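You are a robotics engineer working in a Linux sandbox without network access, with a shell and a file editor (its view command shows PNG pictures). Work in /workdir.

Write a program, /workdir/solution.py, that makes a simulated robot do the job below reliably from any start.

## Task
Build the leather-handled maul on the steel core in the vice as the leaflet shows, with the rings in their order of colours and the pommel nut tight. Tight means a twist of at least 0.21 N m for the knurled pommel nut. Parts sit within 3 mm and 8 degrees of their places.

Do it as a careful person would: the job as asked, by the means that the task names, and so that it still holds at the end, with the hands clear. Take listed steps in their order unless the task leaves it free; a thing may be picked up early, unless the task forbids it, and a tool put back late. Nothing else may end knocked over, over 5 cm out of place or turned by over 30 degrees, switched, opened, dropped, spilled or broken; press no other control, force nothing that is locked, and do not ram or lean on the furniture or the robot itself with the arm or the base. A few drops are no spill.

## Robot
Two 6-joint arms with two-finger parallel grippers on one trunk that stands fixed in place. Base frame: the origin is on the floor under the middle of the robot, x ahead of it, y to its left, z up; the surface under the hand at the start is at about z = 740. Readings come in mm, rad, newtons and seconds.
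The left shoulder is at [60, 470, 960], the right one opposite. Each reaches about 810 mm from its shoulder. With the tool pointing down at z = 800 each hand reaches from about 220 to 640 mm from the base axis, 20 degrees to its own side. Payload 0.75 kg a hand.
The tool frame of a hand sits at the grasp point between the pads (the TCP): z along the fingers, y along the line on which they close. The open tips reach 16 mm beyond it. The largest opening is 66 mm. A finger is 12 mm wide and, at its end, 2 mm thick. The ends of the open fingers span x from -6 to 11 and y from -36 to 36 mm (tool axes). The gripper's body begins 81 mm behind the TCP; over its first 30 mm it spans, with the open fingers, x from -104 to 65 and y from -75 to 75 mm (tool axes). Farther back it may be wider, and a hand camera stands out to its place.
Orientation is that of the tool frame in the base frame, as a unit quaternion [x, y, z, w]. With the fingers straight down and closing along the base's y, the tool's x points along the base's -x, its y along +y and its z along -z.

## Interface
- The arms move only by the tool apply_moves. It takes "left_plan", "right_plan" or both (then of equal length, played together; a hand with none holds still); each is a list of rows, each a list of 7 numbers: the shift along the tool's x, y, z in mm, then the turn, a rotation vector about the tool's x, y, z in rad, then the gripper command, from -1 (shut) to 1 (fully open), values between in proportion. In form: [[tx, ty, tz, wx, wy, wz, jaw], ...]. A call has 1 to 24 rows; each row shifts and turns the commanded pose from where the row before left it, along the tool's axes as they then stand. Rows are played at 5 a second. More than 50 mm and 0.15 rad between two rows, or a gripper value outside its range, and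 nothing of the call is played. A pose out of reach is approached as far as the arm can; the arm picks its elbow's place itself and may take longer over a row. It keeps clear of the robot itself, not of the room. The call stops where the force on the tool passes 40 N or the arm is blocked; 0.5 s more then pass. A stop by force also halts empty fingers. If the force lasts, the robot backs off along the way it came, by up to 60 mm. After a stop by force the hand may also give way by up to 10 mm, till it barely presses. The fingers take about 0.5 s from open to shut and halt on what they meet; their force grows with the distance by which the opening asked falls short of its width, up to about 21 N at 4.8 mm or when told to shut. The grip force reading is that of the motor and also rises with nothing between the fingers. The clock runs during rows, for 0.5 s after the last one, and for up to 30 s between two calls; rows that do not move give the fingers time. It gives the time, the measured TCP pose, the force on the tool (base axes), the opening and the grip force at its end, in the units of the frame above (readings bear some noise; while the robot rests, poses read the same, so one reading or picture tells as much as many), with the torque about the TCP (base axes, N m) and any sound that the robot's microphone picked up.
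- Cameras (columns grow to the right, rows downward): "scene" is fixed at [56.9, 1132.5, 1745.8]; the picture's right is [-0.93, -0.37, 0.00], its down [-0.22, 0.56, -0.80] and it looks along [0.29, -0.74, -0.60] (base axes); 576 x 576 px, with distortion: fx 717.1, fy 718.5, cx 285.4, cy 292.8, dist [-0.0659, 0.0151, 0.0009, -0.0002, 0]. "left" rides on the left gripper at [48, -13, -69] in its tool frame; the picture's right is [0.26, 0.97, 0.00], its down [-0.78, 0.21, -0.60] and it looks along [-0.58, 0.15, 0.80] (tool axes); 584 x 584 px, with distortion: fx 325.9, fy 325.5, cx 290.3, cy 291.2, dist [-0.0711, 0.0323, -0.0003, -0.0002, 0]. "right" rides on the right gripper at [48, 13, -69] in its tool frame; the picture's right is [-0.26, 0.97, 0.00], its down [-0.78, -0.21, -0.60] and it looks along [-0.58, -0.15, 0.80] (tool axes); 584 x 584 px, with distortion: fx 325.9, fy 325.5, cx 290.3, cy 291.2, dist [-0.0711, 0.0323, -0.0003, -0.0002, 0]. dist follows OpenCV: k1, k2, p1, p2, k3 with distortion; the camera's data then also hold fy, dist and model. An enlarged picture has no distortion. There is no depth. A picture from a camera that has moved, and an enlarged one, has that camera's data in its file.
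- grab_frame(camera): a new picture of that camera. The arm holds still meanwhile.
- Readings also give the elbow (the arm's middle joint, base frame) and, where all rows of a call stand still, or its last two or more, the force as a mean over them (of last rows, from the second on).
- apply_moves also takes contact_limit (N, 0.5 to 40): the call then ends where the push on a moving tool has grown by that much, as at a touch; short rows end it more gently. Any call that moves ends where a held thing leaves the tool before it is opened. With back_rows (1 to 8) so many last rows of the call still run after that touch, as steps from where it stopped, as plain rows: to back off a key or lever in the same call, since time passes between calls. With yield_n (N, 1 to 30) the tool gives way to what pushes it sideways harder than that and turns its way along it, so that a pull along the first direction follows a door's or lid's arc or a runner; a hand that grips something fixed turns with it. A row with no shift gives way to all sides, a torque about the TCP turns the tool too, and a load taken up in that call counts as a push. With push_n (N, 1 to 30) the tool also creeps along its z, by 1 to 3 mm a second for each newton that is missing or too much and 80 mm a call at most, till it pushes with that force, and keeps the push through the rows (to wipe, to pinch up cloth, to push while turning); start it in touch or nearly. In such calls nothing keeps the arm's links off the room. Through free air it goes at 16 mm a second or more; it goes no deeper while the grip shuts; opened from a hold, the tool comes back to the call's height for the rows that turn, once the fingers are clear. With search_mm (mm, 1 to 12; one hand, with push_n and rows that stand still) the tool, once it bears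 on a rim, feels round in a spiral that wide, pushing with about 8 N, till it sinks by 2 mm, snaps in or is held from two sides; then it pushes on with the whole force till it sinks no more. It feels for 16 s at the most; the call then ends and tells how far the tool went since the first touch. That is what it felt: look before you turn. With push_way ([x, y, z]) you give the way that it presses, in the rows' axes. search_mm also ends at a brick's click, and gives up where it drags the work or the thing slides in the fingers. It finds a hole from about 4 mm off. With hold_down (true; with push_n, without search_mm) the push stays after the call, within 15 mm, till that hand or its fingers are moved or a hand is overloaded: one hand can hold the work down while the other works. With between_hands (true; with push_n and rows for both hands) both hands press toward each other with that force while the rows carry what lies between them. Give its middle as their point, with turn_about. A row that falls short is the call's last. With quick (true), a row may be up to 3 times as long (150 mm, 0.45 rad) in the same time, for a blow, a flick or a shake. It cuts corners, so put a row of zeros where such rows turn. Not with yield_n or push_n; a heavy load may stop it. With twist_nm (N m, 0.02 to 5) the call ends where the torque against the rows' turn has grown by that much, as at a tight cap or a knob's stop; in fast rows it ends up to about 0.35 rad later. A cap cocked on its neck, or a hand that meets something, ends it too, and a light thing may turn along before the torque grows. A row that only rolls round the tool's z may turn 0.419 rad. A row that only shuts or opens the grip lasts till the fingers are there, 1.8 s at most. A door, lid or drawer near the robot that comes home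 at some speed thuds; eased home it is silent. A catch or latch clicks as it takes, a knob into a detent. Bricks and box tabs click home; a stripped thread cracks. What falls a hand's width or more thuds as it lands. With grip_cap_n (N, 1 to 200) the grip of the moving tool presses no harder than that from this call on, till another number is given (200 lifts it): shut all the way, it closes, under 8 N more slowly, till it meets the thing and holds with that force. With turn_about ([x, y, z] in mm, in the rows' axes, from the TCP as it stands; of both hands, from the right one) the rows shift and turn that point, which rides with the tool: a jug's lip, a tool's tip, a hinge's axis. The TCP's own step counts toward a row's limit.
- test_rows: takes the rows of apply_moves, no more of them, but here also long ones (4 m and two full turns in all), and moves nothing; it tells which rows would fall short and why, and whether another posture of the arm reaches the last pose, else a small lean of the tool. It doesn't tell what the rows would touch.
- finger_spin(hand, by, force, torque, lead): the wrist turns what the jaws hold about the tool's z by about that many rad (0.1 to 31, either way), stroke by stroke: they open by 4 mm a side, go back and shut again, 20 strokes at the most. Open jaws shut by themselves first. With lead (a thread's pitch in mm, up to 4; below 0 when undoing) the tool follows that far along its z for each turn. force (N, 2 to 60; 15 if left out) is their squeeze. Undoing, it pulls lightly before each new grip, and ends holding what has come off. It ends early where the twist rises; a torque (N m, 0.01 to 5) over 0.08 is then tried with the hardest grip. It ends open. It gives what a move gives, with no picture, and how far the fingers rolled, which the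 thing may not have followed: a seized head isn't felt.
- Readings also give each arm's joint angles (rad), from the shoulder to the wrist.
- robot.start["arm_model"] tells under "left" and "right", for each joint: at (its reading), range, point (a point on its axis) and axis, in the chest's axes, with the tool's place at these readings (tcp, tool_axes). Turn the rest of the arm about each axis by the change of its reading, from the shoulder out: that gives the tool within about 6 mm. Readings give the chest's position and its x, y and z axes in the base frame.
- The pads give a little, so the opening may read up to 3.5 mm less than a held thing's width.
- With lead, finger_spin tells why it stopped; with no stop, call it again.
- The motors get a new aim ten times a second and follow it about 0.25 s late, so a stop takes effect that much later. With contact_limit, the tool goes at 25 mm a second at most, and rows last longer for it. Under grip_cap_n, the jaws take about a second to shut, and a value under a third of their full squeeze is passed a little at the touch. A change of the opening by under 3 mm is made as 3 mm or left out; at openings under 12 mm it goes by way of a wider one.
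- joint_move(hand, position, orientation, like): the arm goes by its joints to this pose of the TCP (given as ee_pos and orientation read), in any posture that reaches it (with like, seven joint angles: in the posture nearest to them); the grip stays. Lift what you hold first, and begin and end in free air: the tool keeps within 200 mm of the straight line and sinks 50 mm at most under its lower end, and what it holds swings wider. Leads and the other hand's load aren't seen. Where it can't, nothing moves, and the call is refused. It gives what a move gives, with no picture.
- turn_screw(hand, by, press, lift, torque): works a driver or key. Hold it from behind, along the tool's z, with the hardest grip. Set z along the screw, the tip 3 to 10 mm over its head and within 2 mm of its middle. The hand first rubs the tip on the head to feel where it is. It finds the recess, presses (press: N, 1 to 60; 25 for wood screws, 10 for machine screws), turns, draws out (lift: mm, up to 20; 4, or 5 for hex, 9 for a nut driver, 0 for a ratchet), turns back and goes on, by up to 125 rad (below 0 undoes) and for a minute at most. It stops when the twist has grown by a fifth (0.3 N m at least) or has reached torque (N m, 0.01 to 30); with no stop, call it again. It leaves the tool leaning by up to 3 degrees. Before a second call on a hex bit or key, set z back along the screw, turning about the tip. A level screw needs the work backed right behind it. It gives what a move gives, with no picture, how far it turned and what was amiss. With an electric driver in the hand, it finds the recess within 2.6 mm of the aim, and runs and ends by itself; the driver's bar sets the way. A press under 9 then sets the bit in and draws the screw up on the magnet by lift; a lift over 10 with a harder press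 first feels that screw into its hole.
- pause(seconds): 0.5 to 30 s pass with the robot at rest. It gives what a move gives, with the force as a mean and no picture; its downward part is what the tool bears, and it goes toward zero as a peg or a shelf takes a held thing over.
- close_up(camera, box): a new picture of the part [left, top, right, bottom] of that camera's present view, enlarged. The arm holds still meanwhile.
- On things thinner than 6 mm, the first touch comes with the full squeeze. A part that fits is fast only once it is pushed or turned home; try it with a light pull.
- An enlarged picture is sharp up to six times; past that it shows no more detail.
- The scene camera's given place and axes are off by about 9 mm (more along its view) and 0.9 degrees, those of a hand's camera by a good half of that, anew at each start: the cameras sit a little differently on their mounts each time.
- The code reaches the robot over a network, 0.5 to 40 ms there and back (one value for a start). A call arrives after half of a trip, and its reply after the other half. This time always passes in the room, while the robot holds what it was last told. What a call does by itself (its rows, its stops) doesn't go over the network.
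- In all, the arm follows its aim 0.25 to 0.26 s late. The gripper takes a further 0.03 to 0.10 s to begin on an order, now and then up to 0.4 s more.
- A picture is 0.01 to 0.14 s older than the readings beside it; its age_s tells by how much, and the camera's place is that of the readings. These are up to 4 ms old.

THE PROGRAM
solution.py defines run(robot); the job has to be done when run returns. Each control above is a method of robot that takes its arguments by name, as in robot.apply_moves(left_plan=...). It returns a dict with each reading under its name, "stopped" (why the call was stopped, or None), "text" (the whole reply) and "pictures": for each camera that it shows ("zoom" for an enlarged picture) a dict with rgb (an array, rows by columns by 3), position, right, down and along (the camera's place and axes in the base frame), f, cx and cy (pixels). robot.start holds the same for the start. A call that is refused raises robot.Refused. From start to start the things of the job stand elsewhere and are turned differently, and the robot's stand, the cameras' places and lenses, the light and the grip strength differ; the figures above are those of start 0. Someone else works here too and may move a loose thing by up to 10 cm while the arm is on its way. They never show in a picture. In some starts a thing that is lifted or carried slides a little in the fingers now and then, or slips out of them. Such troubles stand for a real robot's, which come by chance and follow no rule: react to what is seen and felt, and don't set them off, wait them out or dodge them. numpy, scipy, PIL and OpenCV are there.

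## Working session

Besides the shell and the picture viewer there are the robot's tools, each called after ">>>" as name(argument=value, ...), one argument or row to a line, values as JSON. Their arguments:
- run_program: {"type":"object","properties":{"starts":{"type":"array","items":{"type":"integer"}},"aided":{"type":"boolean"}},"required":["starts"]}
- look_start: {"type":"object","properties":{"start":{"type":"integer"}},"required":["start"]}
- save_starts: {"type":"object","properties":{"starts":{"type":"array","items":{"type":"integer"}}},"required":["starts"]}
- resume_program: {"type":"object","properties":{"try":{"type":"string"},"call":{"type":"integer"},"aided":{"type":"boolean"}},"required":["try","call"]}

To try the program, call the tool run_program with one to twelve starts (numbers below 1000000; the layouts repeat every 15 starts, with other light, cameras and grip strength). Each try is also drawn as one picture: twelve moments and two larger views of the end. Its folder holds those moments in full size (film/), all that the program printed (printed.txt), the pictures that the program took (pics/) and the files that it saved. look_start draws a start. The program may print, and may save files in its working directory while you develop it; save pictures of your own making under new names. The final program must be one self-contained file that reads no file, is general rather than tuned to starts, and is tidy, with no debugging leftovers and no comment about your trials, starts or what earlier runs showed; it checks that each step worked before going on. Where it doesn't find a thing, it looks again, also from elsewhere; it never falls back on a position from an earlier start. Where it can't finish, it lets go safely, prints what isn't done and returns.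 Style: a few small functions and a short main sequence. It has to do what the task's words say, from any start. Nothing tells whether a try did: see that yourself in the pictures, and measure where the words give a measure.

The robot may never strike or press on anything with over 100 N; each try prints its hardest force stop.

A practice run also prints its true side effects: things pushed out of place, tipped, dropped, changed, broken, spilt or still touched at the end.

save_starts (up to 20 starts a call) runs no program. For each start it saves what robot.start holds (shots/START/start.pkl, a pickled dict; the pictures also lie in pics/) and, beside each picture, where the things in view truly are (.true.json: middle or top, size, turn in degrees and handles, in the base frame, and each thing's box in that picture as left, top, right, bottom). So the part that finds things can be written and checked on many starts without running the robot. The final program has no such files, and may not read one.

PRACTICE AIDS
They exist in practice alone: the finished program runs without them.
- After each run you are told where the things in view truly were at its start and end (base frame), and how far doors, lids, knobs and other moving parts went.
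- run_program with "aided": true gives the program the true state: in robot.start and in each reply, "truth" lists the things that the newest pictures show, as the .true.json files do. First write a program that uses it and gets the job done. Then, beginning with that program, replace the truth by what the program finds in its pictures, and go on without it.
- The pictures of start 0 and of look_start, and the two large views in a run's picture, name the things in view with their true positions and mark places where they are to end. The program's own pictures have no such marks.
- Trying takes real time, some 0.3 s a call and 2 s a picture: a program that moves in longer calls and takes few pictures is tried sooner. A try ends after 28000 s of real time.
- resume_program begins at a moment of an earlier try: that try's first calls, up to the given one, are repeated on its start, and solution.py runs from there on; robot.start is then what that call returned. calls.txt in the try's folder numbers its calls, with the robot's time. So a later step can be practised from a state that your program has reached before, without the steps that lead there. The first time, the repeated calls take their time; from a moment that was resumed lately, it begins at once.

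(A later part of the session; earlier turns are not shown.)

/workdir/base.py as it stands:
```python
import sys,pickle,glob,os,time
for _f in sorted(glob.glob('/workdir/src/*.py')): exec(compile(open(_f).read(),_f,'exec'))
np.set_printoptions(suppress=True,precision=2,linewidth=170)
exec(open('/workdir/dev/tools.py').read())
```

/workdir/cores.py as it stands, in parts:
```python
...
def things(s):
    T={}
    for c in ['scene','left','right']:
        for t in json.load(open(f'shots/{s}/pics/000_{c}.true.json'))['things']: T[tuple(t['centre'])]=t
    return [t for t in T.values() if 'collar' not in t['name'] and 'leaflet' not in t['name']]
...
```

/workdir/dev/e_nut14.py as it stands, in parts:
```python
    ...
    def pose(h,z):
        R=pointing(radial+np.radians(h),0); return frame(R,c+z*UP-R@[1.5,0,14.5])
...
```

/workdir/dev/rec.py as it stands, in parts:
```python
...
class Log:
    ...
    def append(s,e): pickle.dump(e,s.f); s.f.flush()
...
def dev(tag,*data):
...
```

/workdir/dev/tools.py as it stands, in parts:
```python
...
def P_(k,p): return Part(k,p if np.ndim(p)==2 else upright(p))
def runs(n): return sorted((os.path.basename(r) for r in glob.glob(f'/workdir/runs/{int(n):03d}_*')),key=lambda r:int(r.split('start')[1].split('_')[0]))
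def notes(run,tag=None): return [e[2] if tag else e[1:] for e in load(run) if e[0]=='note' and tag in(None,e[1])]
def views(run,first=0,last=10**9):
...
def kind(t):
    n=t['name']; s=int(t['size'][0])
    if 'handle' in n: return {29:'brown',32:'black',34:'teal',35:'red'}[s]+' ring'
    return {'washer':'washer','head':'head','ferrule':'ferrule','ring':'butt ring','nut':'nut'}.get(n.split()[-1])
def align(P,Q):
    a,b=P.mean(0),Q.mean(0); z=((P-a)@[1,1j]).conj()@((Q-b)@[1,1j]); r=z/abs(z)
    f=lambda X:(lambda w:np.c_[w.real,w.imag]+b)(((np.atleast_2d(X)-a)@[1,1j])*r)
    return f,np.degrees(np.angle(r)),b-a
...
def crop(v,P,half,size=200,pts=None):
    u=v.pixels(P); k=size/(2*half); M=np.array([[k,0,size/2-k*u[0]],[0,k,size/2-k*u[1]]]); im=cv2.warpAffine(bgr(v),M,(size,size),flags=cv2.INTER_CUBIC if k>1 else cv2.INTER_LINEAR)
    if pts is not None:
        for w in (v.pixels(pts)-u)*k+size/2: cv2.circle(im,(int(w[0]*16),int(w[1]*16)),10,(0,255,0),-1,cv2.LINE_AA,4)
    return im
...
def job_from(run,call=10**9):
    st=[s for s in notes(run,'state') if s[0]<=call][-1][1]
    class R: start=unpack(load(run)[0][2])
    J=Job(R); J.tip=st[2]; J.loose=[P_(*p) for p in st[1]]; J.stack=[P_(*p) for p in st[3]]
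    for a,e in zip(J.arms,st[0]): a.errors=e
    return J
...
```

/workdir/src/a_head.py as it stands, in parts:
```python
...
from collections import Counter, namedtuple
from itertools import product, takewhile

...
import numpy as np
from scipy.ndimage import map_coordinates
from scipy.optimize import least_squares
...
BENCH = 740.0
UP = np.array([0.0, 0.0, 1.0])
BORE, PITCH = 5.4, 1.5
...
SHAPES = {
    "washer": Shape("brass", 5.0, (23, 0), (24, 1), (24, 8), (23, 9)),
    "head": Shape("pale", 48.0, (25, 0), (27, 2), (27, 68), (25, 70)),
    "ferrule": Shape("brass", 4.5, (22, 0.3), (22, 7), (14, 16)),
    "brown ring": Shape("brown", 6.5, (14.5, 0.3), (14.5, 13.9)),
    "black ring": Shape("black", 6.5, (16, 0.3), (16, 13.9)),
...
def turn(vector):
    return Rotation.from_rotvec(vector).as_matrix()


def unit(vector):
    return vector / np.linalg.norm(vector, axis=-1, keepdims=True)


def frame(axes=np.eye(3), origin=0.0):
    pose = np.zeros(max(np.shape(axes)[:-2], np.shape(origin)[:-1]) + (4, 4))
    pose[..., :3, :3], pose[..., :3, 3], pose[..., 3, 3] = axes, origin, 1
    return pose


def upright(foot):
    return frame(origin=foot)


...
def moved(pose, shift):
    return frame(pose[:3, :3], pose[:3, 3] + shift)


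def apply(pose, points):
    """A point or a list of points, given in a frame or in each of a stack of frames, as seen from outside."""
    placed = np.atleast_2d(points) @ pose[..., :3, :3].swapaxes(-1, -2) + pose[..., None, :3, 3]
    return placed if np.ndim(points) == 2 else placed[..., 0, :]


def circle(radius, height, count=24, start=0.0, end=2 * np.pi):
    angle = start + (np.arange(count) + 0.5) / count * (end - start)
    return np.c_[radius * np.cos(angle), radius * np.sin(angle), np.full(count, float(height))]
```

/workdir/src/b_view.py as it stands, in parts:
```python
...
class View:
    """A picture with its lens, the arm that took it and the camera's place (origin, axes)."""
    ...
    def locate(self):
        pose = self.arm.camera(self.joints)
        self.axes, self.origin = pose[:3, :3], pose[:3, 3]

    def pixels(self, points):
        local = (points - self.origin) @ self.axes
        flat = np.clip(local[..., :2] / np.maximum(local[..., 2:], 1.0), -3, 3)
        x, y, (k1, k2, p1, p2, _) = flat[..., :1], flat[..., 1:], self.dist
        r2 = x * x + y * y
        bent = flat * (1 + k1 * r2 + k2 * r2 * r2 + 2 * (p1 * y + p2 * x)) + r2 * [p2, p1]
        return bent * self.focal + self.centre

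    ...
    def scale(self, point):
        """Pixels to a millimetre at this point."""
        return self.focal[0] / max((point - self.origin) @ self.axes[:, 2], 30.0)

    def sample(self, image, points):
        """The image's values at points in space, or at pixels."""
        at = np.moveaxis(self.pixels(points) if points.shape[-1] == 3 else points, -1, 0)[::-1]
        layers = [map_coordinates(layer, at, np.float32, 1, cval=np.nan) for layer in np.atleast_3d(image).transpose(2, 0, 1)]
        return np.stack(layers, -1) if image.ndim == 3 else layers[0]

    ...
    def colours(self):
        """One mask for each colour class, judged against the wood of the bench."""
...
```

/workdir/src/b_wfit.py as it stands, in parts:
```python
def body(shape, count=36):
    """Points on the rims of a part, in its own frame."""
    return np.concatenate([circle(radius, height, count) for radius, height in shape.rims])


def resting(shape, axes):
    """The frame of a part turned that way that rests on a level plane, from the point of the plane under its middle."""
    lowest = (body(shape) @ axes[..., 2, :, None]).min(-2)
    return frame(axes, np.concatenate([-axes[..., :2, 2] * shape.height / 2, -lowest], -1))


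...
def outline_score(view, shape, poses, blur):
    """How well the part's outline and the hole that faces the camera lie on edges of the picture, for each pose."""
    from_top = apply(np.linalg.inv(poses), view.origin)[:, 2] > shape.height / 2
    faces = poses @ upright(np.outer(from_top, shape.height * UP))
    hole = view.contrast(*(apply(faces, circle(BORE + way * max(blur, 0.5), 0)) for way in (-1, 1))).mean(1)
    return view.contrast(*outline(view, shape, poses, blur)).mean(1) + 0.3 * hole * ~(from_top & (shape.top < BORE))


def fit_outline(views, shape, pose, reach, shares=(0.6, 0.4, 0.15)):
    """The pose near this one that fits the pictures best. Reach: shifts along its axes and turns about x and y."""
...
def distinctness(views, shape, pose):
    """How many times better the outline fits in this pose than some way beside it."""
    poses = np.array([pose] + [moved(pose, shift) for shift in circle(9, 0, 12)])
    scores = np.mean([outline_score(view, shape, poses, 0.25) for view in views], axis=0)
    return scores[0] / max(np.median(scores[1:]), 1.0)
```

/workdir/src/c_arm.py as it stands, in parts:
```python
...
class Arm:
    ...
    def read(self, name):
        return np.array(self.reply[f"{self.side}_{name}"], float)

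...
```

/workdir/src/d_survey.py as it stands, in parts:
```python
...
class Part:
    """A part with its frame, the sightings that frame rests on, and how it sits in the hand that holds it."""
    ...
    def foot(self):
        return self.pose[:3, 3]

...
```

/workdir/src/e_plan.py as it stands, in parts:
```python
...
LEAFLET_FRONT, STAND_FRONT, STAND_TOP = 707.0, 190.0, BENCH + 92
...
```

```bash
cd /workdir; cat > todd.py <<'E'
from base import *
def data(r):
    call=notes(r,'missing')[-1][0]; A,V=views(r,first=call); J=job_from(r); A0,V0=views(r,last=call)
    for a,b in zip(A,J.arms): a.errors=b.errors
    for v in V: v.locate()
    T={}
    for v in V:
        for t in v.truth or []:
            if kind(t): T[(kind(t),tuple(t['centre']))]=t
    T=list(T.values()); S=things(int(r.split('start')[1])%15)
    # frame offset from first calibration
    P=[P_(*p) for p in notes(r,'state')[0][1][1]]; Q=np.array([min((t['centre'][:2] for t in S if kind(t)==p.kind),key=lambda c:np.linalg.norm(c-p.foot[:2])) for p in P])
    fn=align(Q,np.array([p.foot[:2] for p in P]))[0]
    for t in T: t['at']=np.r_[fn(np.array(t['centre'][:2]))[0],t['centre'][2]]
    return J,V,T
if __name__=='__main__':
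    ims=[]
    for r in runs(38):
        J,V,T=data(r)
        for t in T:
            if t['tilt']>2 and not (t['tilt']==180 and SHAPES[kind(t)].reversible):
                print(r,kind(t),t['at'],t['yaw'],t['tilt'],t['foot_top_z'],{k:v for k,v in t.items() if k not in('name','centre','size','yaw','tilt','foot_top_z','at')})
                vs=[v for v in V if (abs(v.pixels(t['at'])-292)<270).all()]; vs=sorted(vs,key=lambda v:-v.scale(t['at']))[:8]
                ims+=[crop(v,t['at'],45*v.scale(t['at']),140) for v in vs]+[np.zeros((140,140,3),np.uint8)]*(8-len(vs))
    cv2.imwrite('v/m.png',np.vstack([np.hstack(ims[i:i+8]) for i in range(0,len(ims),8)]))
E
python todd.py
```

```text
038_start2 head [646.92 176.72 767.  ] -128.0 90 [729.0, 805.0] {}
038_start2 teal ring [485.35 223.23 756.  ] 39.0 90 [732.0, 780.0] {}
038_start2 nut [393.45 -86.93 751.  ] 72.0 180 [740.0, 763.0] {}
038_start3 brown ring [500.53  82.78 755.  ] 167.0 90 [735.0, 774.0] {}
038_start3 nut [563.61 -18.17 755.  ] 48.0 90 [735.0, 775.0] {}
038_start7 butt ring [431.02  52.33 758.  ] -60.0 90 [734.0, 782.0] {}
038_start9 ferrule [275.2  -31.99 762.  ] -127.0 90 [737.0, 787.0] {}
```

View /workdir/v/m.png

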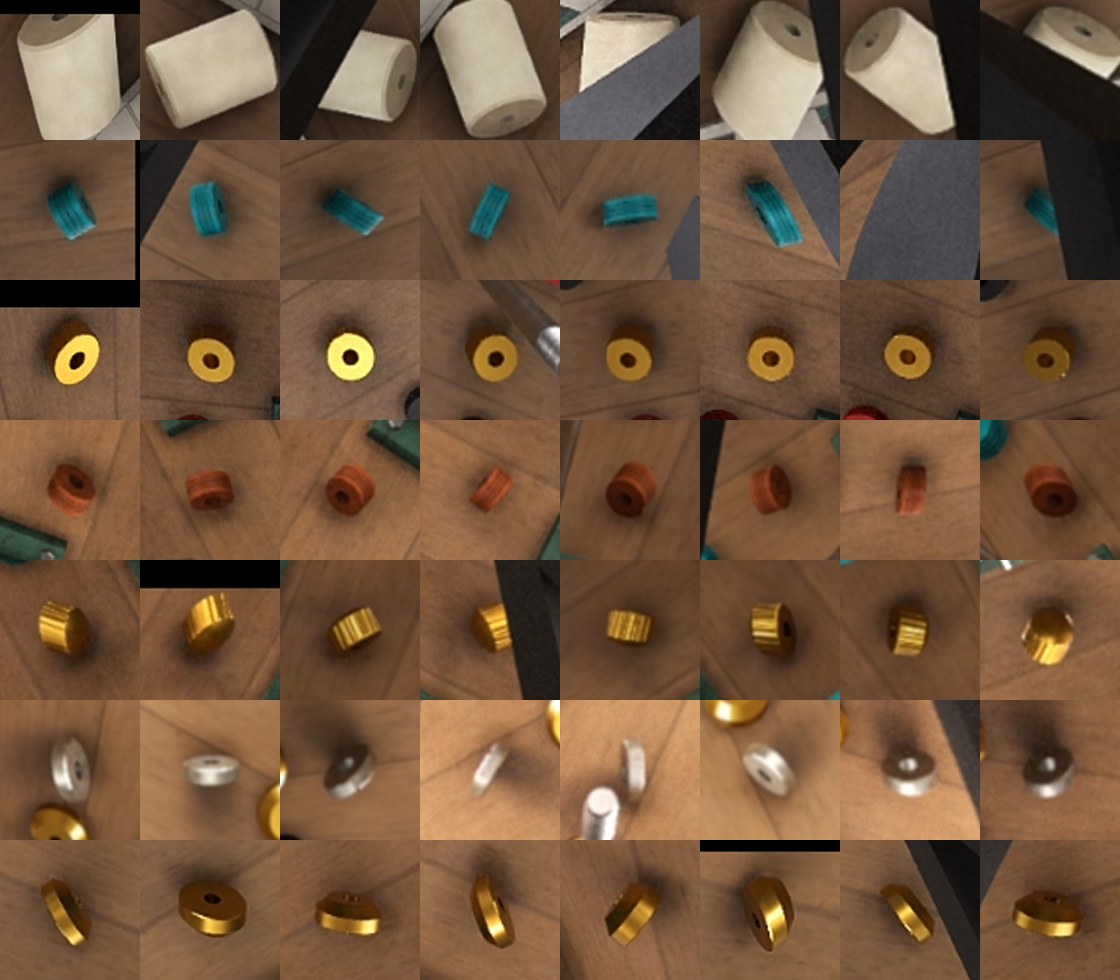

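```bash
cd /workdir; cat > src/d_wfind.py <<'E'
def colour_spots(views, shape, known, tip):
    """The likeliest middles of a thing of the part's colour on the bench that is none of the known parts."""
    grid = np.stack(np.meshgrid(np.arange(205, 705, 5.0), np.arange(-560, 560, 5.0), BENCH + np.arange(4, 60, 5.0)), -1)
    seen = np.array([view.sample(view.colours()[shape.colour], grid) for view in views])
    votes = np.nansum(seen, axis=0) / (np.isfinite(seen).sum(0) + 2)
    votes[(grid[..., 1] < tip[1] - 358) & (grid[..., 0] > tip[0] - 75)] = 0  # the other kit
    for part in known:
        local = apply(np.linalg.inv(part.pose), grid.reshape(-1, 3)).reshape(grid.shape)
        votes[(np.hypot(local[..., 0], local[..., 1]) < part.shape.radius + 6)
              & (abs(local[..., 2] - part.shape.height / 2) < part.shape.height / 2 + 6)] = 0
    votes, spots = gaussian_filter(votes ** 2, shape.radius / 12, mode="constant"), []
    while votes.max() > 0.03 and len(spots) < 3:
        spots.append(grid[np.unravel_index(votes.argmax(), votes.shape)])
        dev("spot", spots[-1], votes.max())
        votes[np.linalg.norm(grid - spots[-1], axis=-1) < 2 * shape.radius] = 0
    return spots


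def best_views(views, shape, middle):
    """The six pictures that show a thing of the part's colour there best."""
    near = middle + np.r_[circle(8, -3, 6), circle(8, 3, 6)]
    return sorted(views, key=lambda view: -np.nan_to_num(view.sample(view.colours()[shape.colour], near)).mean()
                  * view.scale(middle) ** 0.5)[:6]


def fit_anyhow(views, shape, middle):
    """The pose of a part that lies about there in any way."""
    dice = np.random.default_rng(0)
    turns = unit(dice.normal(size=(80, 3)) * [1, 1, 0]) * np.arccos(np.linspace(1, 0 if shape.reversible else -1, 80))[:, None]
    poses = frame(turn(turns), middle) @ upright(-shape.height / 2 * UP)
    for blur, kept in ((3.0, 24), (2.0, 8), (1.2, 3)):
        tries = upright(dice.normal(size=(30, 1, 3)) * blur) @ poses
        scores = sum(outline_score(view, shape, tries.reshape(-1, 4, 4), blur) for view in views).reshape(30, -1)
        poses = tries[scores.argmax(0), np.arange(len(poses))][scores.max(0).argsort()[-kept:]]
    poses = np.array([fit_outline(views, shape, pose, [4, 4, 4, 10, 10], [0.6]) for pose in poses])
    return poses[sum(outline_score(view, shape, poses, 0.25) for view in views).argmax()]
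E
sed -i 's/from scipy.ndimage import map_coordinates/from scipy.ndimage import gaussian_filter, map_coordinates/' src/a_head.py
cat > tany.py <<'E'
from todd import *
import base, functools
View.colours=functools.lru_cache(None)(View.colours)
def axis(t): 
    a=np.radians(t['yaw']); b=np.radians(t['tilt']); return np.array([np.cos(a)*np.sin(b),np.sin(a)*np.sin(b),np.cos(b)])
for r in runs(38):
    J,V,T=data(r); P=[]
    for t in T:
        s=SHAPES[kind(t)]; p=Part(kind(t),upright(t['at']-s.height/2*UP)); p.t=t
        if t['tilt']==90: p.pose=fit_anyhow(best_views(V,s,t['at']),s,t['at'])
        P.append(p)
    print('==',r,len(P))
    for p in P:
        t0=time.time(); S=[]; base.dev=lambda tag,*d:S.append(d); colour_spots.__globals__['dev']=base.dev
        spots=colour_spots(V,p.shape,[q for q in P if q is not p],J.tip); t1=time.time(); out=[]
        for m,(_,vote) in zip(spots,S):
            vs=best_views(V,p.shape,m); pose=fit_anyhow(vs,p.shape,m); c=apply(pose,p.shape.height/2*UP); e=np.linalg.norm(c-p.t['at'])
            out.append('[v%.2f off%.0f err%.1f tilt%.0f az%.0f d%.1f%s]'%(vote,np.linalg.norm(m-p.t['at']),e,np.degrees(np.arccos(pose[2,2])),np.degrees(np.arctan2(pose[1,2],pose[0,2])),distinctness(vs,p.shape,pose),' %s'%c.astype(int) if e>20 else ''))
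        print(p.kind,p.t['tilt'],p.t['yaw'] if p.t['tilt']==90 else '',*out,'%.0f+%.0fs'%(t1-t0,time.time()-t1),flush=True)
E
timeout 570 python tany.py
```

```text
== 038_start2 12
washer 0  [v0.44 off13 err0.8 tilt0 az37 d2.2] [v0.16 off280 err280.9 tilt53 az10 d1.5 [389 -86 760]] [v0.15 off179 err174.2 tilt90 az50 d1.4 [310  33 758]] 0+12s
head 90 -128.0 [v0.62 off15 err1.3 tilt87 az143 d2.6] [v0.48 off188 err190.9 tilt20 az129 d1.2 [687  -9 776]] [v0.47 off42 err27.8 tilt23 az-17 d1.3 [667 163 779]] 0+13s
ferrule 0  [v0.51 off6 err0.5 tilt1 az-179 d1.9] [v0.27 off168 err173.9 tilt7 az-19 d2.1 [379 192 753]] [v0.19 off144 err147.6 tilt49 az12 d1.6 [391 -88 768]] 0+10s
brown ring 0  [v0.63 off8 err0.7 tilt0 az22 d1.8] [v0.15 off273 err277.0 tilt3 az-33 d1.7 [469 125 747]] [v0.05 off37 err25.2 tilt33 az-131 d1.3 [268 -35 762]] 0+8s
black ring 0  [v0.56 off7 err0.6 tilt0 az-110 d2.2] [v0.21 off417 err424.7 tilt64 az-15 d1.3 [305 296 762]] [v0.20 off449 err440.7 tilt43 az56 d1.2 [ 297 -321  752]] 0+8s
teal ring 180  [v0.45 off8 err1.0 tilt6 az154 d2.1] [v0.07 off224 err226.1 tilt89 az133 d1.4 [472 212 773]] [v0.05 off42 err29.2 tilt42 az90 d1.4 [618  26 767]] 0+8s
red ring 0  [v0.61 off7 err0.3 tilt0 az-1 d2.0] [v0.07 off40 err26.7 tilt45 az-51 d1.3 [452 -92 766]] [v0.05 off39 err29.6 tilt83 az-3 d1.2 [ 463 -114  773]] 0+8s
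teal ring 90 39.0 [v0.48 off4 err1.3 tilt90 az128 d1.8] [v0.14 off221 err224.0 tilt30 az14 d1.6 [622  46 755]] [v0.06 off36 err28.9 tilt89 az133 d1.4 [470 210 777]] 0+8s
black ring 0  [v0.61 off7 err0.3 tilt0 az-64 d2.5] [v0.21 off403 err404.8 tilt64 az-15 d1.3 [305 296 762]] [v0.20 off222 err216.6 tilt43 az56 d1.2 [ 297 -321  752]] 0+7s
brown ring 0  [v0.53 off2 err0.9 tilt0 az3 d1.7] [v0.18 off274 err277.0 tilt3 az125 d1.7 [257 -52 747]] [v0.08 off31 err24.1 tilt51 az11 d1.4 [457 118 765]] 0+8s
butt ring 180  [v0.62 off167 err165.6 tilt64 az-11 d2.0 [696 -16 759]] [v0.60 off192 err194.5 tilt90 az163 d1.5 [696  30 776]] [v0.59 off145 err147.1 tilt69 az-3 d1.5 [689 -47 773]] 0+12s
nut 180  [v0.75 off4 err0.7 tilt180 az82 d2.0] [v0.41 off273 err270.1 tilt115 az-61 d1.6 [382 182 749]] [v0.27 off145 err140.8 tilt153 az-53 d1.6 [313  28 745]] 0+15s
== 038_start3 12
washer 0  [v0.57 off11 err0.7 tilt4 az144 d2.3] [v0.13 off315 err318.7 tilt19 az-19 d1.5 [ 461 -229  757]] [v0.12 off209 err210.9 tilt64 az62 d1.3 [563 -17 770]] 0+13s
head 0  [v0.65 off9 err0.6 tilt0 az-160 d3.3] [v0.58 off257 err260.8 tilt53 az-165 d1.2 [689  14 783]] [v0.50 off216 err223.2 tilt56 az119 d1.2 [698  74 778]] 0+13s
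ferrule 0  [v0.38 off7 err0.5 tilt0 az-27 d1.7] [v0.35 off322 err323.4 tilt165 az6 d2.4 [379  77 741]] [v0.14 off234 err234.4 tilt65 az88 d1.3 [560 -18 761]] 0+10s
brown ring 0  [v0.30 off7 err0.5 tilt0 az-72 d1.6] [v0.08 off375 err385.6 tilt51 az-120 d1.5 [497  79 756]] [v0.05 off407 err399.3 tilt65 az-37 d1.5 [500  92 743]] 0+8s
black ring 0  [v0.60 off7 err0.2 tilt0 az64 d2.3] [v0.37 off517 err519.0 tilt43 az56 d1.2 [316 362 766]] [v0.31 off535 err534.7 tilt43 az56 d1.3 [284 374 781]] 0+7s
teal ring 0  [v0.45 off7 err0.5 tilt0 az174 d2.2] [v0.20 off277 err279.1 tilt0 az61 d1.9 [481 165 748]] [v0.05 off42 err33.9 tilt81 az39 d1.3 [ 564 -114  776]] 0+7s
red ring 180  [v0.41 off8 err0.2 tilt0 az21 d2.0] [v0.06 off43 err39.3 tilt48 az-2 d1.3 [ 567 -158  773]] 0+5s
teal ring 0  [v0.59 off7 err0.7 tilt8 az100 d2.2] [v0.16 off278 err279.6 tilt46 az-5 d1.6 [569 -99 749]] [v0.07 off42 err33.9 tilt65 az62 d1.3 [463 154 773]] 0+8s
black ring 0  [v0.47 off7 err0.4 tilt0 az-43 d2.2] [v0.37 off685 err687.7 tilt43 az56 d1.2 [316 362 766]] [v0.31 off709 err710.8 tilt43 az56 d1.3 [284 374 781]] 0+9s
brown ring 90 167.0 [v0.67 off2 err0.8 tilt87 az-107 d1.8] [v0.10 off388 err388.6 tilt22 az-22 d1.4 [ 393 -290  748]] [v0.09 off28 err18.5 tilt64 az-15 d1.5] 0+9s
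butt ring 0  [v0.73 off301 err307.3 tilt85 az179 d1.3 [690  27 778]] [v0.64 off282 err282.5 tilt70 az-2 d1.9 [698 -35 755]] [v0.62 off326 err323.6 tilt74 az-2 d1.4 [682  63 782]] 0+13s
nut 90 48.0 [v0.61 off3 err5.8 tilt162 az51 d1.3] [v0.52 off206 err198.9 tilt91 az-43 d1.7 [385  69 748]] [v0.22 off236 err235.2 tilt179 az-170 d1.5 [ 460 -229  755]] 0+16s
== 038_start7 12
washer 0  [v0.49 off11 err1.2 tilt0 az-142 d1.8] [v0.15 off190 err188.9 tilt52 az-37 d1.4 [425 -10 752]] [v0.06 off310 err312.8 tilt47 az-0 d1.3 [ 573 -173  761]] 0+11s
head 0  [v0.73 off11 err0.6 tilt0 az-82 d3.1] [v0.65 off667 err662.9 tilt54 az-165 d1.2 [644 485 763]] [v0.60 off367 err372.6 tilt62 az135 d1.2 [691 -43 770]] 0+12s
ferrule 0  [v0.51 off7 err4.5 tilt150 az-2 d1.6] [v0.28 off183 err188.8 tilt180 az-145 d2.0 [541 137 744]] [v0.07 off213 err216.7 tilt135 az160 d1.5 [ 572 -172  767]] 0+9s
brown ring 0  [v0.27 off7 err0.8 tilt0 az67 d1.5] [v0.10 off348 err348.5 tilt23 az-21 d1.4 [ 604 -254  755]] [v0.05 off35 err12.7 tilt59 az-41 d1.3] 0+8s
black ring 0  [v0.52 off7 err0.6 tilt0 az-3 d1.8] [v0.22 off756 err753.4 tilt60 az-43 d1.2 [361 532 775]] [v0.20 off674 err678.4 tilt40 az73 d1.2 [477 449 741]] 0+8s
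teal ring 0  [v0.54 off9 err0.7 tilt0 az166 d2.1] [v0.20 off214 err212.4 tilt12 az168 d2.1 [351 123 747]] [v0.06 off40 err22.4 tilt50 az-55 d1.4 [550  71 764]] 0+8s
red ring 180  [v0.53 off7 err0.8 tilt0 az-78 d1.9] [v0.07 off40 err34.4 tilt38 az-54 d1.2 [585 -80 770]] [v0.05 off42 err31.2 tilt71 az29 d1.3 [ 583 -121  771]] 0+9s
teal ring 0  [v0.54 off8 err0.6 tilt0 az123 d2.1] [v0.18 off207 err212.1 tilt47 az-1 d1.6 [553  58 748]] [v0.04 off43 err33.0 tilt73 az30 d1.4 [337 112 775]] 0+8s
black ring 0  [v0.61 off7 err0.7 tilt0 az-171 d2.1] [v0.22 off557 err553.2 tilt60 az-43 d1.2 [361 532 775]] [v0.21 off256 err257.6 tilt12 az-54 d1.6 [ 366 -218  751]] 0+7s
brown ring 0  [v0.37 off4 err0.5 tilt0 az-67 d1.5] [v0.09 off363 err362.2 tilt32 az101 d1.4 [ 268 -164  755]] [v0.09 off33 err27.2 tilt23 az-22 d1.3 [ 598 -249  761]] 0+8s
butt ring 90 -60.0 [v0.70 off269 err266.1 tilt90 az162 d1.5 [685 -23 768]] [v0.69 off259 err257.0 tilt91 az179 d1.5 [680  -5 775]] [v0.68 off488 err490.3 tilt85 az179 d1.5 [646 491 778]] 0+13s
nut 0  [v0.54 off5 err4.0 tilt116 az-3 d1.5] [v0.43 off314 err310.8 tilt118 az-104 d1.5 [538 128 749]] [v0.29 off233 err230.8 tilt134 az159 d1.5 [424 -12 758]] 0+15s
== 038_start9 12
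washer 0  [v0.46 off12 err0.6 tilt0 az-159 d2.1] [v0.06 off342 err346.7 tilt59 az-1 d1.4 [ 493 -168  767]] [v0.04 off60 err53.0 tilt45 az89 d1.3 [418 125 773]] 0+13s
head 180  [v0.46 off282 err284.1 tilt63 az135 d1.2 [703 -39 777]] [v0.45 off228 err230.3 tilt59 az-137 d1.2 [700  15 782]] [v0.41 off127 err126.7 tilt71 az-134 d1.3 [702 125 774]] 0+13s
ferrule 90 -127.0 [v0.49 off4 err0.2 tilt89 az142 d1.7] [v0.29 off238 err243.4 tilt35 az-153 d2.0 [415 166 757]] [v0.06 off253 err260.4 tilt135 az169 d1.5 [ 495 -169  766]] 0+10s
brown ring 0  [v0.60 off7 err0.3 tilt0 az-41 d1.7] [v0.10 off424 err427.2 tilt53 az71 d1.3 [250 258 752]] [v0.07 off35 err30.9 tilt61 az-16 d1.3 [ 408 -121  772]] 0+8s
black ring 0  [v0.63 off7 err0.3 tilt0 az2 d2.6] [v0.32 off385 err386.7 tilt81 az159 d1.3 [336 323 777]] [v0.27 off369 err363.0 tilt46 az-122 d1.3 [313 293 794]] 0+7s
teal ring 0  [v0.58 off8 err0.8 tilt0 az-17 d2.2] [v0.26 off234 err233.3 tilt53 az-46 d1.7 [535 -50 748]] [v0.08 off42 err35.1 tilt52 az10 d1.4 [509 175 773]] 0+8s
red ring 0  [v0.36 off7 err0.9 tilt0 az67 d2.1] [v0.06 off40 err33.0 tilt50 az63 d1.4 [492 280 770]] [v0.03 off40 err30.4 tilt65 az-36 d1.2 [502 303 776]] 0+8s
teal ring 0  [v0.68 off8 err0.5 tilt0 az-127 d2.3] [v0.22 off234 err234.4 tilt50 az63 d1.6 [531 181 748]] [v0.07 off41 err34.4 tilt53 az-1 d1.4 [514 -48 773]] 0+8s
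black ring 0  [v0.50 off7 err0.2 tilt0 az-43 d2.4] [v0.32 off449 err449.4 tilt81 az159 d1.3 [336 323 777]] [v0.27 off452 err446.0 tilt46 az-122 d1.3 [313 293 794]] 0+8s
brown ring 0  [v0.30 off4 err0.4 tilt0 az17 d1.6] [v0.18 off436 err438.6 tilt2 az-80 d1.6 [ 423 -131  748]] [v0.08 off32 err23.1 tilt16 az117 d1.3 [258 252 758]] 0+8s
butt ring 180  [v0.60 off122 err122.3 tilt84 az-3 d1.5 [693   3 778]] [v0.60 off139 err139.4 tilt68 az1 d1.8 [690 -42 777]] [v0.57 off116 err115.1 tilt83 az-3 d1.4 [686  46 787]] 0+13s
nut 0  [v0.63 off4 err4.6 tilt180 az-162 d1.5] [v0.43 off347 err344.6 tilt118 az-104 d1.7 [418 158 747]] [v0.10 off376 err367.8 tilt98 az-37 d1.3 [418 182 764]] 0+16s
```

```bash
cd /workdir; cat > src/d_wfind.py <<'E'
def marked(view, shape, known):
    """The picture with a fourth layer that marks the part's colour, except on the known parts."""
    mask = view.colours()[shape.colour]
    for part in known:
        if part.shape.colour == shape.colour:
            rims = view.pixels(apply(part.pose, body(part.shape) * [1.1, 1.1, 1]))
            cv2.fillConvexPoly(mask, cv2.convexHull(np.int32(rims.round())), 0)
    view = copy(view)
    view.rgb = np.dstack([view.rgb, np.uint8(MARK * mask)])
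    return view


MARK = 120


def share_marked(views, points):
    """In what share of the pictures each point is marked."""
    seen = np.array([view.sample(view.rgb[..., 3], points) for view in views]) / MARK
    return np.nansum(seen, axis=0) / (np.isfinite(seen).sum(0) + 2)


def marked_spots(views, shape, tip):
    """The likeliest middles of a marked thing of the part's size on the bench."""
    grid = np.stack(np.meshgrid(np.arange(180, 760, 5.0), np.arange(-600, 600, 5.0), BENCH + np.arange(4, 60, 5.0)), -1)
    votes, size = share_marked(views, grid) ** 2, shape.radius / 12
    votes = gaussian_filter(votes, size) - 1.5 * gaussian_filter(votes, [3.5 * size, 3.5 * size, 0])
    votes[(grid[..., 1] < tip[1] - 358) & (grid[..., 0] > tip[0] - 75) | (grid[..., 0] > LEAFLET_FRONT - 10)] = 0
    spots = []
    while votes.max() > 0.02 and len(spots) < 3:
        spots.append(grid[np.unravel_index(votes.argmax(), votes.shape)])
        dev("spot", spots[-1], votes.max())
        votes[np.linalg.norm(grid - spots[-1], axis=-1) < 2 * shape.radius] = 0
    return spots


def best_views(views, middle):
    """The pictures that show a marked thing there best."""
    near = middle + np.r_[circle(8, -3, 6), circle(8, 3, 6)]
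    return sorted(views, key=lambda view: -share_marked([view], near).mean() * view.scale(middle) ** 0.5)[:7]


def fit_anyhow(views, shape, middle):
    """The pose of a part that lies about there in any way."""
    dice = np.random.default_rng(0)
    turns = unit(dice.normal(size=(80, 3)) * [1, 1, 0]) * np.arccos(np.linspace(1, 0 if shape.reversible else -1, 80))[:, None]
    poses = frame(turn(turns), middle) @ upright(-shape.height / 2 * UP)
    for blur, kept in ((3.0, 40), (2.0, 16), (1.2, 8), (0.8, 3)):
        tries = upright(dice.normal(size=(25, 1, 3)) * blur) @ poses
        scores = sum(outline_score(view, shape, tries.reshape(-1, 4, 4), blur) for view in views).reshape(25, -1)
        poses = tries[scores.argmax(0), np.arange(len(poses))][scores.max(0).argsort()[-kept:]]
    poses = np.array([fit_outline(views, shape, pose, [4, 4, 4, 10, 10], [0.5]) for pose in poses])
    return poses[sum(outline_score(view, shape, poses, 0.25) for view in views).argmax()]
E
sed -i 's/^from itertools/from copy import copy\nfrom itertools/' src/a_head.py
cat > tany.py <<'E'
from todd import *
import base, functools
_c=functools.lru_cache(20)(View.colours); View.colours=lambda v:{k:m.copy() for k,m in _c(v).items()}
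for r in [runs(38)[int(i)] for i in sys.argv[1]]:
    J,V,T=data(r); P=[]
    for t in T:
        s=SHAPES[kind(t)]; p=Part(kind(t),upright(t['at']-s.height/2*UP)); p.t=t
        if t['tilt']==90: a=np.radians(t['yaw']+90); p.pose=frame(turn(np.pi/2*np.array([-np.sin(a),np.cos(a),0])),t['at'])@upright(-s.height/2*UP)
        P.append(p)
    print('==',r,len(P))
    for p in P:
        if len(sys.argv)>2 and p.kind.split()[0] not in sys.argv[2:]: continue
        t0=time.time(); S=[]; base.dev=lambda tag,*d:S.append(d); marked_spots.__globals__['dev']=base.dev
        W=[marked(v,p.shape,[q for q in P if q is not p]) for v in V]
        spots=marked_spots(W,p.shape,J.tip); t1=time.time(); out=[]
        for m,(_,vote) in list(zip(spots,S))[:2]:
            vs=best_views(W,m); pose=fit_anyhow(vs,p.shape,m); c=apply(pose,p.shape.height/2*UP); e=np.linalg.norm(c-p.t['at'])
            out.append('[v%.2f off%.0f err%.1f tilt%.0f az%.0f d%.1f%s]'%(vote,np.linalg.norm(m-p.t['at']),e,np.degrees(np.arccos(pose[2,2])),np.degrees(np.arctan2(pose[1,2],pose[0,2])),distinctness(vs,p.shape,pose),' %s'%c.astype(int) if e>20 else ''))
        print(p.kind,p.t['tilt'],p.t['yaw'] if p.t['tilt']==90 else '',*out,'%.0f+%.0fs'%(t1-t0,time.time()-t1),flush=True)
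E
export OMP_NUM_THREADS=1 OPENBLAS_NUM_THREADS=1; (timeout 570 python tany.py 01 > /tmp/a.txt 2>&1 &  timeout 570 python tany.py 23 > /tmp/b.txt 2>&1; wait); cat /tmp/a.txt /tmp/b.txt
```

```text
== 038_start2 12
washer 0  [v0.35 off3 err1.2 tilt0 az-136 d2.7] [v0.04 off50 err38.5 tilt80 az-128 d1.4 [366 177 776]] 1+9s
head 90 -128.0 [v0.30 off29 err21.1 tilt19 az121 d1.5 [638 180 747]] [v0.22 off240 err247.3 tilt18 az95 d1.2 [469   5 778]] 1+9s
ferrule 0  [v0.41 off5 err0.6 tilt0 az-99 d2.4] [v0.04 off40 err28.2 tilt85 az80 d1.2 [309  17 771]] 0+8s
brown ring 0  [v0.44 off5 err0.5 tilt0 az-103 d2.3] [v0.11 off135 err139.6 tilt2 az-41 d1.8 [392 -86 753]] 1+7s
black ring 0  [v0.43 off3 err0.8 tilt0 az-80 d2.2] [v0.14 off462 err462.3 tilt52 az-175 d1.9 [ 179 -183  781]] 1+6s
teal ring 180  [v0.33 off3 err0.8 tilt0 az97 d2.5] [v0.06 off32 err20.1 tilt55 az70 d1.4 [619  34 763]] 1+6s
red ring 0  [v0.46 off4 err0.2 tilt0 az-162 d2.4] [v0.07 off33 err10.6 tilt89 az155 d1.7] 1+6s
teal ring 90 39.0 [v0.35 off12 err2.1 tilt24 az-115 d1.6] [v0.15 off24 err1.6 tilt87 az-53 d2.5] 1+6s
black ring 0  [v0.47 off4 err0.6 tilt0 az-14 d2.5] [v0.14 off173 err172.5 tilt52 az-175 d1.9 [ 179 -183  781]] 1+6s
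brown ring 0  [v0.39 off3 err0.7 tilt0 az16 d2.2] [v0.11 off221 err225.9 tilt2 az-41 d1.8 [392 -86 753]] 1+6s
butt ring 180  [v0.30 off4 err0.3 tilt0 az-172 d2.2] [v0.30 off145 err150.4 tilt72 az114 d1.4 [464  17 774]] 1+9s
nut 180  [v0.50 off7 err0.9 tilt178 az-35 d2.4] [v0.27 off23 err5.7 tilt116 az-3 d2.1] 1+12s
== 038_start3 12
washer 0  [v0.45 off4 err1.0 tilt0 az114 d2.6] [v0.05 off48 err32.8 tilt82 az-121 d1.5 [366  65 772]] 1+11s
head 0  [v0.39 off25 err17.7 tilt3 az159 d1.8] [v0.31 off34 err24.9 tilt0 az-39 d1.4 [529 210 751]] 1+11s
ferrule 0  [v0.30 off6 err0.9 tilt0 az-79 d2.1] [v0.06 off43 err32.5 tilt144 az177 d1.3 [ 446 -219  768]] 1+9s
brown ring 0  [v0.21 off4 err0.4 tilt0 az-90 d2.2] [v0.11 off325 err322.0 tilt46 az-122 d1.4 [568 -20 753]] 1+7s
black ring 0  [v0.46 off3 err0.4 tilt0 az8 d2.4] [v0.10 off380 err374.3 tilt51 az180 d1.7 [184 180 786]] 1+7s
teal ring 0  [v0.32 off3 err0.5 tilt0 az-21 d2.5] [v0.06 off33 err11.8 tilt79 az-93 d1.6] 1+7s
red ring 180  [v0.32 off3 err0.1 tilt0 az5 d2.3] [v0.08 off33 err17.8 tilt48 az-1 d1.3] 1+7s
teal ring 0  [v0.43 off4 err0.2 tilt1 az30 d2.4] [v0.08 off32 err17.4 tilt18 az94 d1.5] 0+6s
black ring 0  [v0.37 off5 err0.6 tilt1 az-48 d2.0] [v0.10 off596 err590.4 tilt51 az180 d1.7 [184 180 786]] 1+7s
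brown ring 90 167.0 [v0.47 off11 err9.5 tilt64 az-36 d1.9] [v0.17 off20 err0.5 tilt91 az-101 d2.4] 1+7s
butt ring 0  [v0.35 off3 err2.2 tilt13 az-53 d2.6] [v0.29 off122 err120.2 tilt70 az-109 d1.4 [461 -28 768]] 1+11s
nut 90 48.0 [v0.42 off11 err5.6 tilt151 az44 d1.8] [v0.21 off19 err5.7 tilt91 az-43 d1.8] 0+12s
== 038_start7 12
washer 0  [v0.42 off4 err1.0 tilt1 az82 d2.3] [v0.04 off48 err35.3 tilt78 az166 d1.3 [529 149 774]] 2+10s
head 0  [v0.43 off32 err30.7 tilt0 az36 d1.5 [322 -93 744]] [v0.40 off26 err3.0 tilt4 az-35 d2.6] 1+11s
ferrule 0  [v0.42 off5 err0.9 tilt0 az155 d2.2] [v0.04 off43 err25.5 tilt142 az-110 d1.4 [411 -11 767]] 1+10s
brown ring 0  [v0.17 off3 err0.6 tilt0 az151 d2.2] [v0.10 off306 err314.0 tilt33 az-130 d1.5 [ 582 -178  750]] 1+7s
black ring 0  [v0.35 off3 err0.9 tilt0 az-25 d2.0] [v0.09 off674 err682.7 tilt38 az90 d1.5 [480 453 738]] 1+8s
teal ring 0  [v0.40 off4 err1.0 tilt0 az93 d2.3] [v0.07 off31 err19.2 tilt50 az63 d1.3] 1+9s
red ring 180  [v0.40 off4 err0.9 tilt0 az-53 d2.4] [v0.08 off31 err17.4 tilt74 az-3 d1.5] 1+9s
teal ring 0  [v0.40 off5 err0.8 tilt9 az-169 d2.3] [v0.06 off32 err12.4 tilt74 az-2 d1.8] 1+9s
black ring 0  [v0.48 off3 err0.8 tilt13 az-56 d2.1] [v0.09 off447 err454.8 tilt38 az90 d1.5 [480 453 738]] 1+8s
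brown ring 0  [v0.27 off4 err0.5 tilt0 az29 d2.1] [v0.10 off97 err90.6 tilt33 az-130 d1.5 [ 582 -178  750]] 1+7s
butt ring 90 -60.0 [v0.30 off187 err192.0 tilt43 az57 d1.3 [ 474 -133  773]] [v0.27 off8 err1.2 tilt90 az31 d2.0] 1+11s
nut 0  [v0.37 off7 err3.6 tilt117 az-3 d1.9] [v0.10 off25 err3.9 tilt158 az153 d1.6] 1+15s
== 038_start9 12
washer 0  [v0.37 off7 err0.7 tilt0 az-168 d2.5] [v0.04 off51 err45.6 tilt80 az39 d1.4 [399 150 779]] 1+11s
head 180  [v0.20 off288 err295.3 tilt20 az94 d1.2 [465   6 780]] [v0.18 off33 err29.6 tilt0 az15 d1.5 [648 239 745]] 1+11s
ferrule 90 -127.0 [v0.36 off4 err1.0 tilt91 az142 d2.4] [v0.05 off41 err32.4 tilt123 az156 d1.5 [275 -16 790]] 1+8s
brown ring 0  [v0.42 off4 err0.4 tilt0 az29 d2.2] [v0.22 off180 err183.1 tilt53 az-165 d1.6 [278 -20 748]] 1+6s
black ring 0  [v0.50 off4 err0.4 tilt0 az-67 d2.6] [v0.10 off662 err668.0 tilt32 az101 d1.6 [494 600 739]] 1+6s
teal ring 0  [v0.42 off4 err0.9 tilt0 az29 d2.6] [v0.09 off32 err23.6 tilt31 az14 d1.4 [519 177 767]] 1+7s
red ring 0  [v0.27 off5 err0.8 tilt0 az65 d2.3] [v0.07 off31 err17.1 tilt79 az-128 d1.4] 1+7s
teal ring 0  [v0.49 off4 err0.5 tilt0 az-146 d2.5] [v0.07 off32 err15.0 tilt59 az-41 d1.7] 1+7s
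black ring 0  [v0.36 off4 err0.3 tilt0 az-9 d2.3] [v0.10 off621 err626.3 tilt32 az101 d1.6 [494 600 739]] 1+7s
brown ring 0  [v0.22 off303 err293.9 tilt53 az-165 d1.6 [278 -20 748]] [v0.22 off4 err0.3 tilt0 az106 d2.0] 1+7s
butt ring 180  [v0.37 off6 err2.7 tilt13 az-53 d2.4] [v0.28 off121 err112.7 tilt35 az-60 d1.4 [472  17 771]] 1+11s
nut 0  [v0.44 off7 err4.7 tilt180 az-160 d1.9] [v0.10 off24 err6.5 tilt129 az167 d1.5] 1+13s
```

```bash
cd /workdir; cat > src/d_wfind.py <<'E'
MARK = 120


def marked(view, shape, known):
    """The picture with a fourth layer that marks the part's colour, except on the known parts."""
    mask = view.colours()[shape.colour]
    for part in known:
        rims = view.pixels(apply(part.pose, body(part.shape) * [1.1, 1.1, 1]))
        cv2.fillConvexPoly(mask, cv2.convexHull(np.int32(rims.round())), 0)
    view = copy(view)
    view.rgb = np.dstack([view.rgb, np.uint8(MARK * mask)])
    return view


def share_marked(views, points):
    """In what share of the pictures each point is marked."""
    seen = np.array([view.sample(view.rgb[..., 3], points) for view in views]) / MARK
    return np.nansum(seen, axis=0) / (np.isfinite(seen).sum(0) + 2)


def marked_spots(views, shape, tip):
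    """The three likeliest places of a marked thing of the part's size, away from the core and the other kit."""
    grid = np.stack(np.meshgrid(np.arange(180, 760, 5.0), np.arange(-600, 600, 5.0), BENCH + np.arange(4, 60, 6.0)), -1)
    size, places = shape.radius / 10, grid[:, :, 0] - 4 * UP
    votes = gaussian_filter(share_marked(views, grid) ** 2, [size, size, 1]).max(2)
    votes -= gaussian_filter(votes, 3 * size)
    x, y, _ = (places - tip).transpose(2, 0, 1)
    votes[(y < -358) & (x > -75) | (places[..., 0] > LEAFLET_FRONT - 10) | (np.hypot(x, y) < 20)] = 0
    spots = []
    while votes.max() > 0.03 and len(spots) < 3:
        spots.append(places[np.unravel_index(votes.argmax(), votes.shape)])
        dev("spot", spots[-1], votes.max())
        votes[np.linalg.norm(places - spots[-1], axis=-1) < 2 * shape.radius] = 0
    return spots


def best_views(views, middle):
    """The pictures that show a marked thing there best."""
    near = middle + np.r_[circle(8, -3, 6), circle(8, 3, 6)]
    return sorted(views, key=lambda view: -share_marked([view], near).mean() * view.scale(middle) ** 0.5)[:7]


def ways_to_lie(shape, spot):
    """The poses of a part that lies or leans on the bench at that spot, or lies on something there."""
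    leans = [(lean, lift) for lean in range(0, 91 if shape.reversible else 181, 30) for lift in (0, 12, 24, 36)
             if not lift or lean % 90 == 0]
    return np.array([moved(resting(shape, turn(np.radians(lean) * way)), spot + lift * UP)
                     for lean, lift in leans for way in circle(1, 0, 16 if lean % 180 else 1)])


def fit_anyhow(views, shape, poses):
    """The best fit from any of these poses, each of which may be some way off."""
    for blur, kept in ((3.0, 40), (1.8, 12), (1.0, 3)):
        tries = upright(np.r_[circle(0, 0, 1), circle(blur, 0, 6), circle(2 * blur, 0, 12)][:, None]) @ poses
        scores = sum(outline_score(view, shape, tries.reshape(-1, 4, 4), blur) for view in views).reshape(len(tries), -1)
        poses = tries[scores.argmax(0), np.arange(len(poses))][scores.max(0).argsort()[-kept:]]
    poses = np.array([fit_outline(views, shape, pose, [3, 3, 3, 8, 8], [0.5]) for pose in poses])
    return poses[sum(outline_score(view, shape, poses, 0.25) for view in views).argmax()]
E
python - <<'E'
p='/workdir/src/b_wfit.py'; s=open(p).read()
s=s.replace("0.3 * hole * ~(from_top & (shape.top < BORE))","0.3 * hole * (shape.top > BORE)")
open(p,'w').write(s)
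p='/workdir/tany.py'; s=open(p).read()
s=s.replace("vs=best_views(W,m); pose=fit_anyhow(vs,p.shape,m)","vs=best_views(W,m+12*UP); pose=fit_anyhow(vs,p.shape,ways_to_lie(p.shape,m))").replace("np.linalg.norm(m-p.t['at']),e","np.linalg.norm((m-p.t['at'])[:2]),e")
s=s.replace("d%.1f%s]","d%.1f s%.2f%s]").replace("distinctness(vs,p.shape,pose),","distinctness(vs,p.shape,pose),share_marked(W,apply(pose,body(p.shape,8)*0.7+0.15*p.shape.height*UP)).mean(),")
open(p,'w').write(s)
E
export OMP_NUM_THREADS=1 OPENBLAS_NUM_THREADS=1; (timeout 570 python tany.py 01 > /tmp/a.txt 2>&1 &  timeout 570 python tany.py 23 > /tmp/b.txt 2>&1; wait); cat /tmp/a.txt /tmp/b.txt
```

```text
== 038_start2 12
washer 0  [v0.42 off3 err0.9 tilt0 az174 d2.6 s0.80] 1+5s
head 90 -128.0 [v0.32 off19 err9.1 tilt90 az142 d2.0 s0.76] [v0.21 off428 err429.8 tilt60 az102 d1.1 s0.54 [559 597 779]] 0+11s
ferrule 0  [v0.49 off2 err0.5 tilt0 az133 d2.4 s0.87] 1+6s
brown ring 0  [v0.50 off3 err0.5 tilt0 az-113 d2.3 s0.89] 1+4s
black ring 0  [v0.44 off1 err0.9 tilt0 az-122 d2.3 s0.79] [v0.20 off531 err524.6 tilt90 az-34 d1.6 s0.13 [ 186 -322  755]] 1+8s
teal ring 180  [v0.37 off2 err0.8 tilt0 az37 d2.5 s0.73] 1+4s
red ring 0  [v0.49 off2 err0.2 tilt0 az-78 d2.4 s0.84] 1+4s
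teal ring 90 39.0 [v0.34 off2 err1.0 tilt88 az131 d2.1 s0.82] 0+4s
black ring 0  [v0.49 off3 err0.2 tilt0 az-33 d2.5 s0.86] [v0.20 off264 err258.6 tilt90 az-34 d1.6 s0.13 [ 186 -322  755]] 0+7s
brown ring 0  [v0.44 off1 err0.7 tilt0 az14 d2.3 s0.82] 0+3s
butt ring 180  [v0.35 off1 err0.3 tilt0 az176 d2.4 s0.79] [v0.19 off694 err692.0 tilt14 az90 d1.1 s0.32 [560 592 744]] 0+10s
nut 180  [v0.53 off2 err1.4 tilt180 az-147 d2.4 s0.91] 0+6s
== 038_start3 12
washer 0  [v0.55 off3 err0.9 tilt0 az116 d2.6 s0.90] 1+5s
head 0  [v0.48 off4 err0.4 tilt0 az-160 d3.0 s0.81] [v0.20 off392 err385.9 tilt91 az79 d1.1 s0.75 [640 587 767]] 0+10s
ferrule 0  [v0.37 off4 err0.9 tilt0 az-78 d2.1 s0.75] 0+5s
brown ring 0  [v0.23 off2 err0.5 tilt0 az-80 d2.2 s0.60] 0+3s
black ring 0  [v0.47 off0 err0.4 tilt0 az14 d2.4 s0.83] [v0.14 off414 err407.7 tilt60 az146 d1.3 s0.13 [187 220 756]] 0+7s
teal ring 0  [v0.36 off1 err0.5 tilt0 az6 d2.5 s0.74] 0+3s
red ring 180  [v0.32 off1 err0.1 tilt0 az3 d2.3 s0.68] 0+4s
teal ring 0  [v0.48 off3 err0.2 tilt0 az28 d2.5 s0.85] 0+4s
black ring 0  [v0.38 off4 err0.4 tilt1 az-42 d2.1 s0.72] [v0.14 off627 err619.7 tilt60 az146 d1.3 s0.13 [187 220 756]] 0+8s
brown ring 90 167.0 [v0.47 off2 err0.8 tilt90 az78 d2.6 s0.89] 0+3s
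butt ring 0  [v0.39 off3 err0.5 tilt0 az126 d2.5 s0.84] [v0.19 off450 err446.5 tilt90 az-169 d1.5 s0.75 [690 223 758]] 0+10s
nut 90 48.0 [v0.43 off2 err1.2 tilt90 az146 d2.2 s0.84] 0+7s
== 038_start7 12
washer 0  [v0.49 off4 err0.9 tilt0 az81 d2.3 s0.86] 1+5s
head 0  [v0.49 off5 err0.7 tilt0 az-135 d3.1 s0.85] [v0.24 off387 err392.8 tilt88 az-91 d1.5 s0.72 [701   6 766]] 0+11s
ferrule 0  [v0.47 off4 err0.7 tilt0 az178 d2.1 s0.81] 0+6s
brown ring 0  [v0.19 off2 err0.7 tilt0 az142 d2.2 s0.55] 1+4s
black ring 0  [v0.36 off5 err0.6 tilt0 az-57 d2.1 s0.75] [v0.18 off329 err320.7 tilt0 az-162 d1.1 s0.35 [ 182 -481  746]] 1+8s
teal ring 0  [v0.44 off2 err0.6 tilt0 az106 d2.3 s0.82] 1+4s
red ring 180  [v0.42 off3 err0.8 tilt0 az-18 d2.4 s0.78] 0+4s
teal ring 0  [v0.43 off4 err0.3 tilt0 az-152 d2.3 s0.81] 0+4s
black ring 0  [v0.49 off5 err0.7 tilt0 az-36 d2.1 s0.80] [v0.18 off587 err578.6 tilt0 az-162 d1.1 s0.35 [ 182 -481  746]] 0+8s
brown ring 0  [v0.29 off3 err0.4 tilt0 az20 d2.1 s0.67] 0+3s
butt ring 90 -60.0 [v0.26 off5 err1.0 tilt90 az29 d2.1 s0.62] [v0.23 off245 err240.2 tilt60 az-34 d1.3 s0.56 [ 476 -183  757]] 0+10s
nut 0  [v0.41 off1 err0.5 tilt0 az-64 d2.1 s0.78] 0+7s
== 038_start9 12
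washer 0  [v0.42 off4 err0.8 tilt0 az173 d2.5 s0.80] 1+5s
head 180  [v0.27 off389 err386.6 tilt29 az-101 d1.2 s0.55 [489 592 782]] [v0.22 off7 err1.1 tilt0 az172 d2.7 s0.63] 0+10s
ferrule 90 -127.0 [v0.36 off3 err1.1 tilt91 az143 d2.4 s0.86] 0+4s
brown ring 0  [v0.48 off2 err0.3 tilt0 az30 d2.2 s0.86] 0+3s
black ring 0  [v0.51 off2 err0.4 tilt0 az-31 d2.6 s0.86] [v0.15 off311 err305.8 tilt90 az169 d1.6 s0.19 [ 180 -283  755]] 0+7s
teal ring 0  [v0.46 off3 err0.8 tilt0 az48 d2.6 s0.83] 0+3s
red ring 0  [v0.29 off4 err0.6 tilt0 az54 d2.3 s0.64] 0+3s
teal ring 0  [v0.53 off3 err0.5 tilt0 az-179 d2.5 s0.89] 0+3s
black ring 0  [v0.39 off3 err0.4 tilt1 az-25 d2.3 s0.77] [v0.15 off537 err532.8 tilt90 az169 d1.6 s0.19 [ 180 -283  755]] 0+7s
brown ring 0  [v0.24 off3 err0.4 tilt0 az78 d2.0 s0.59] 1+3s
butt ring 180  [v0.40 off1 err0.8 tilt0 az173 d2.3 s0.84] [v0.25 off566 err566.3 tilt21 az90 d1.3 s0.21 [499 596 743]] 0+10s
nut 0  [v0.48 off2 err0.4 tilt0 az-13 d2.1 s0.85] 0+7s
```

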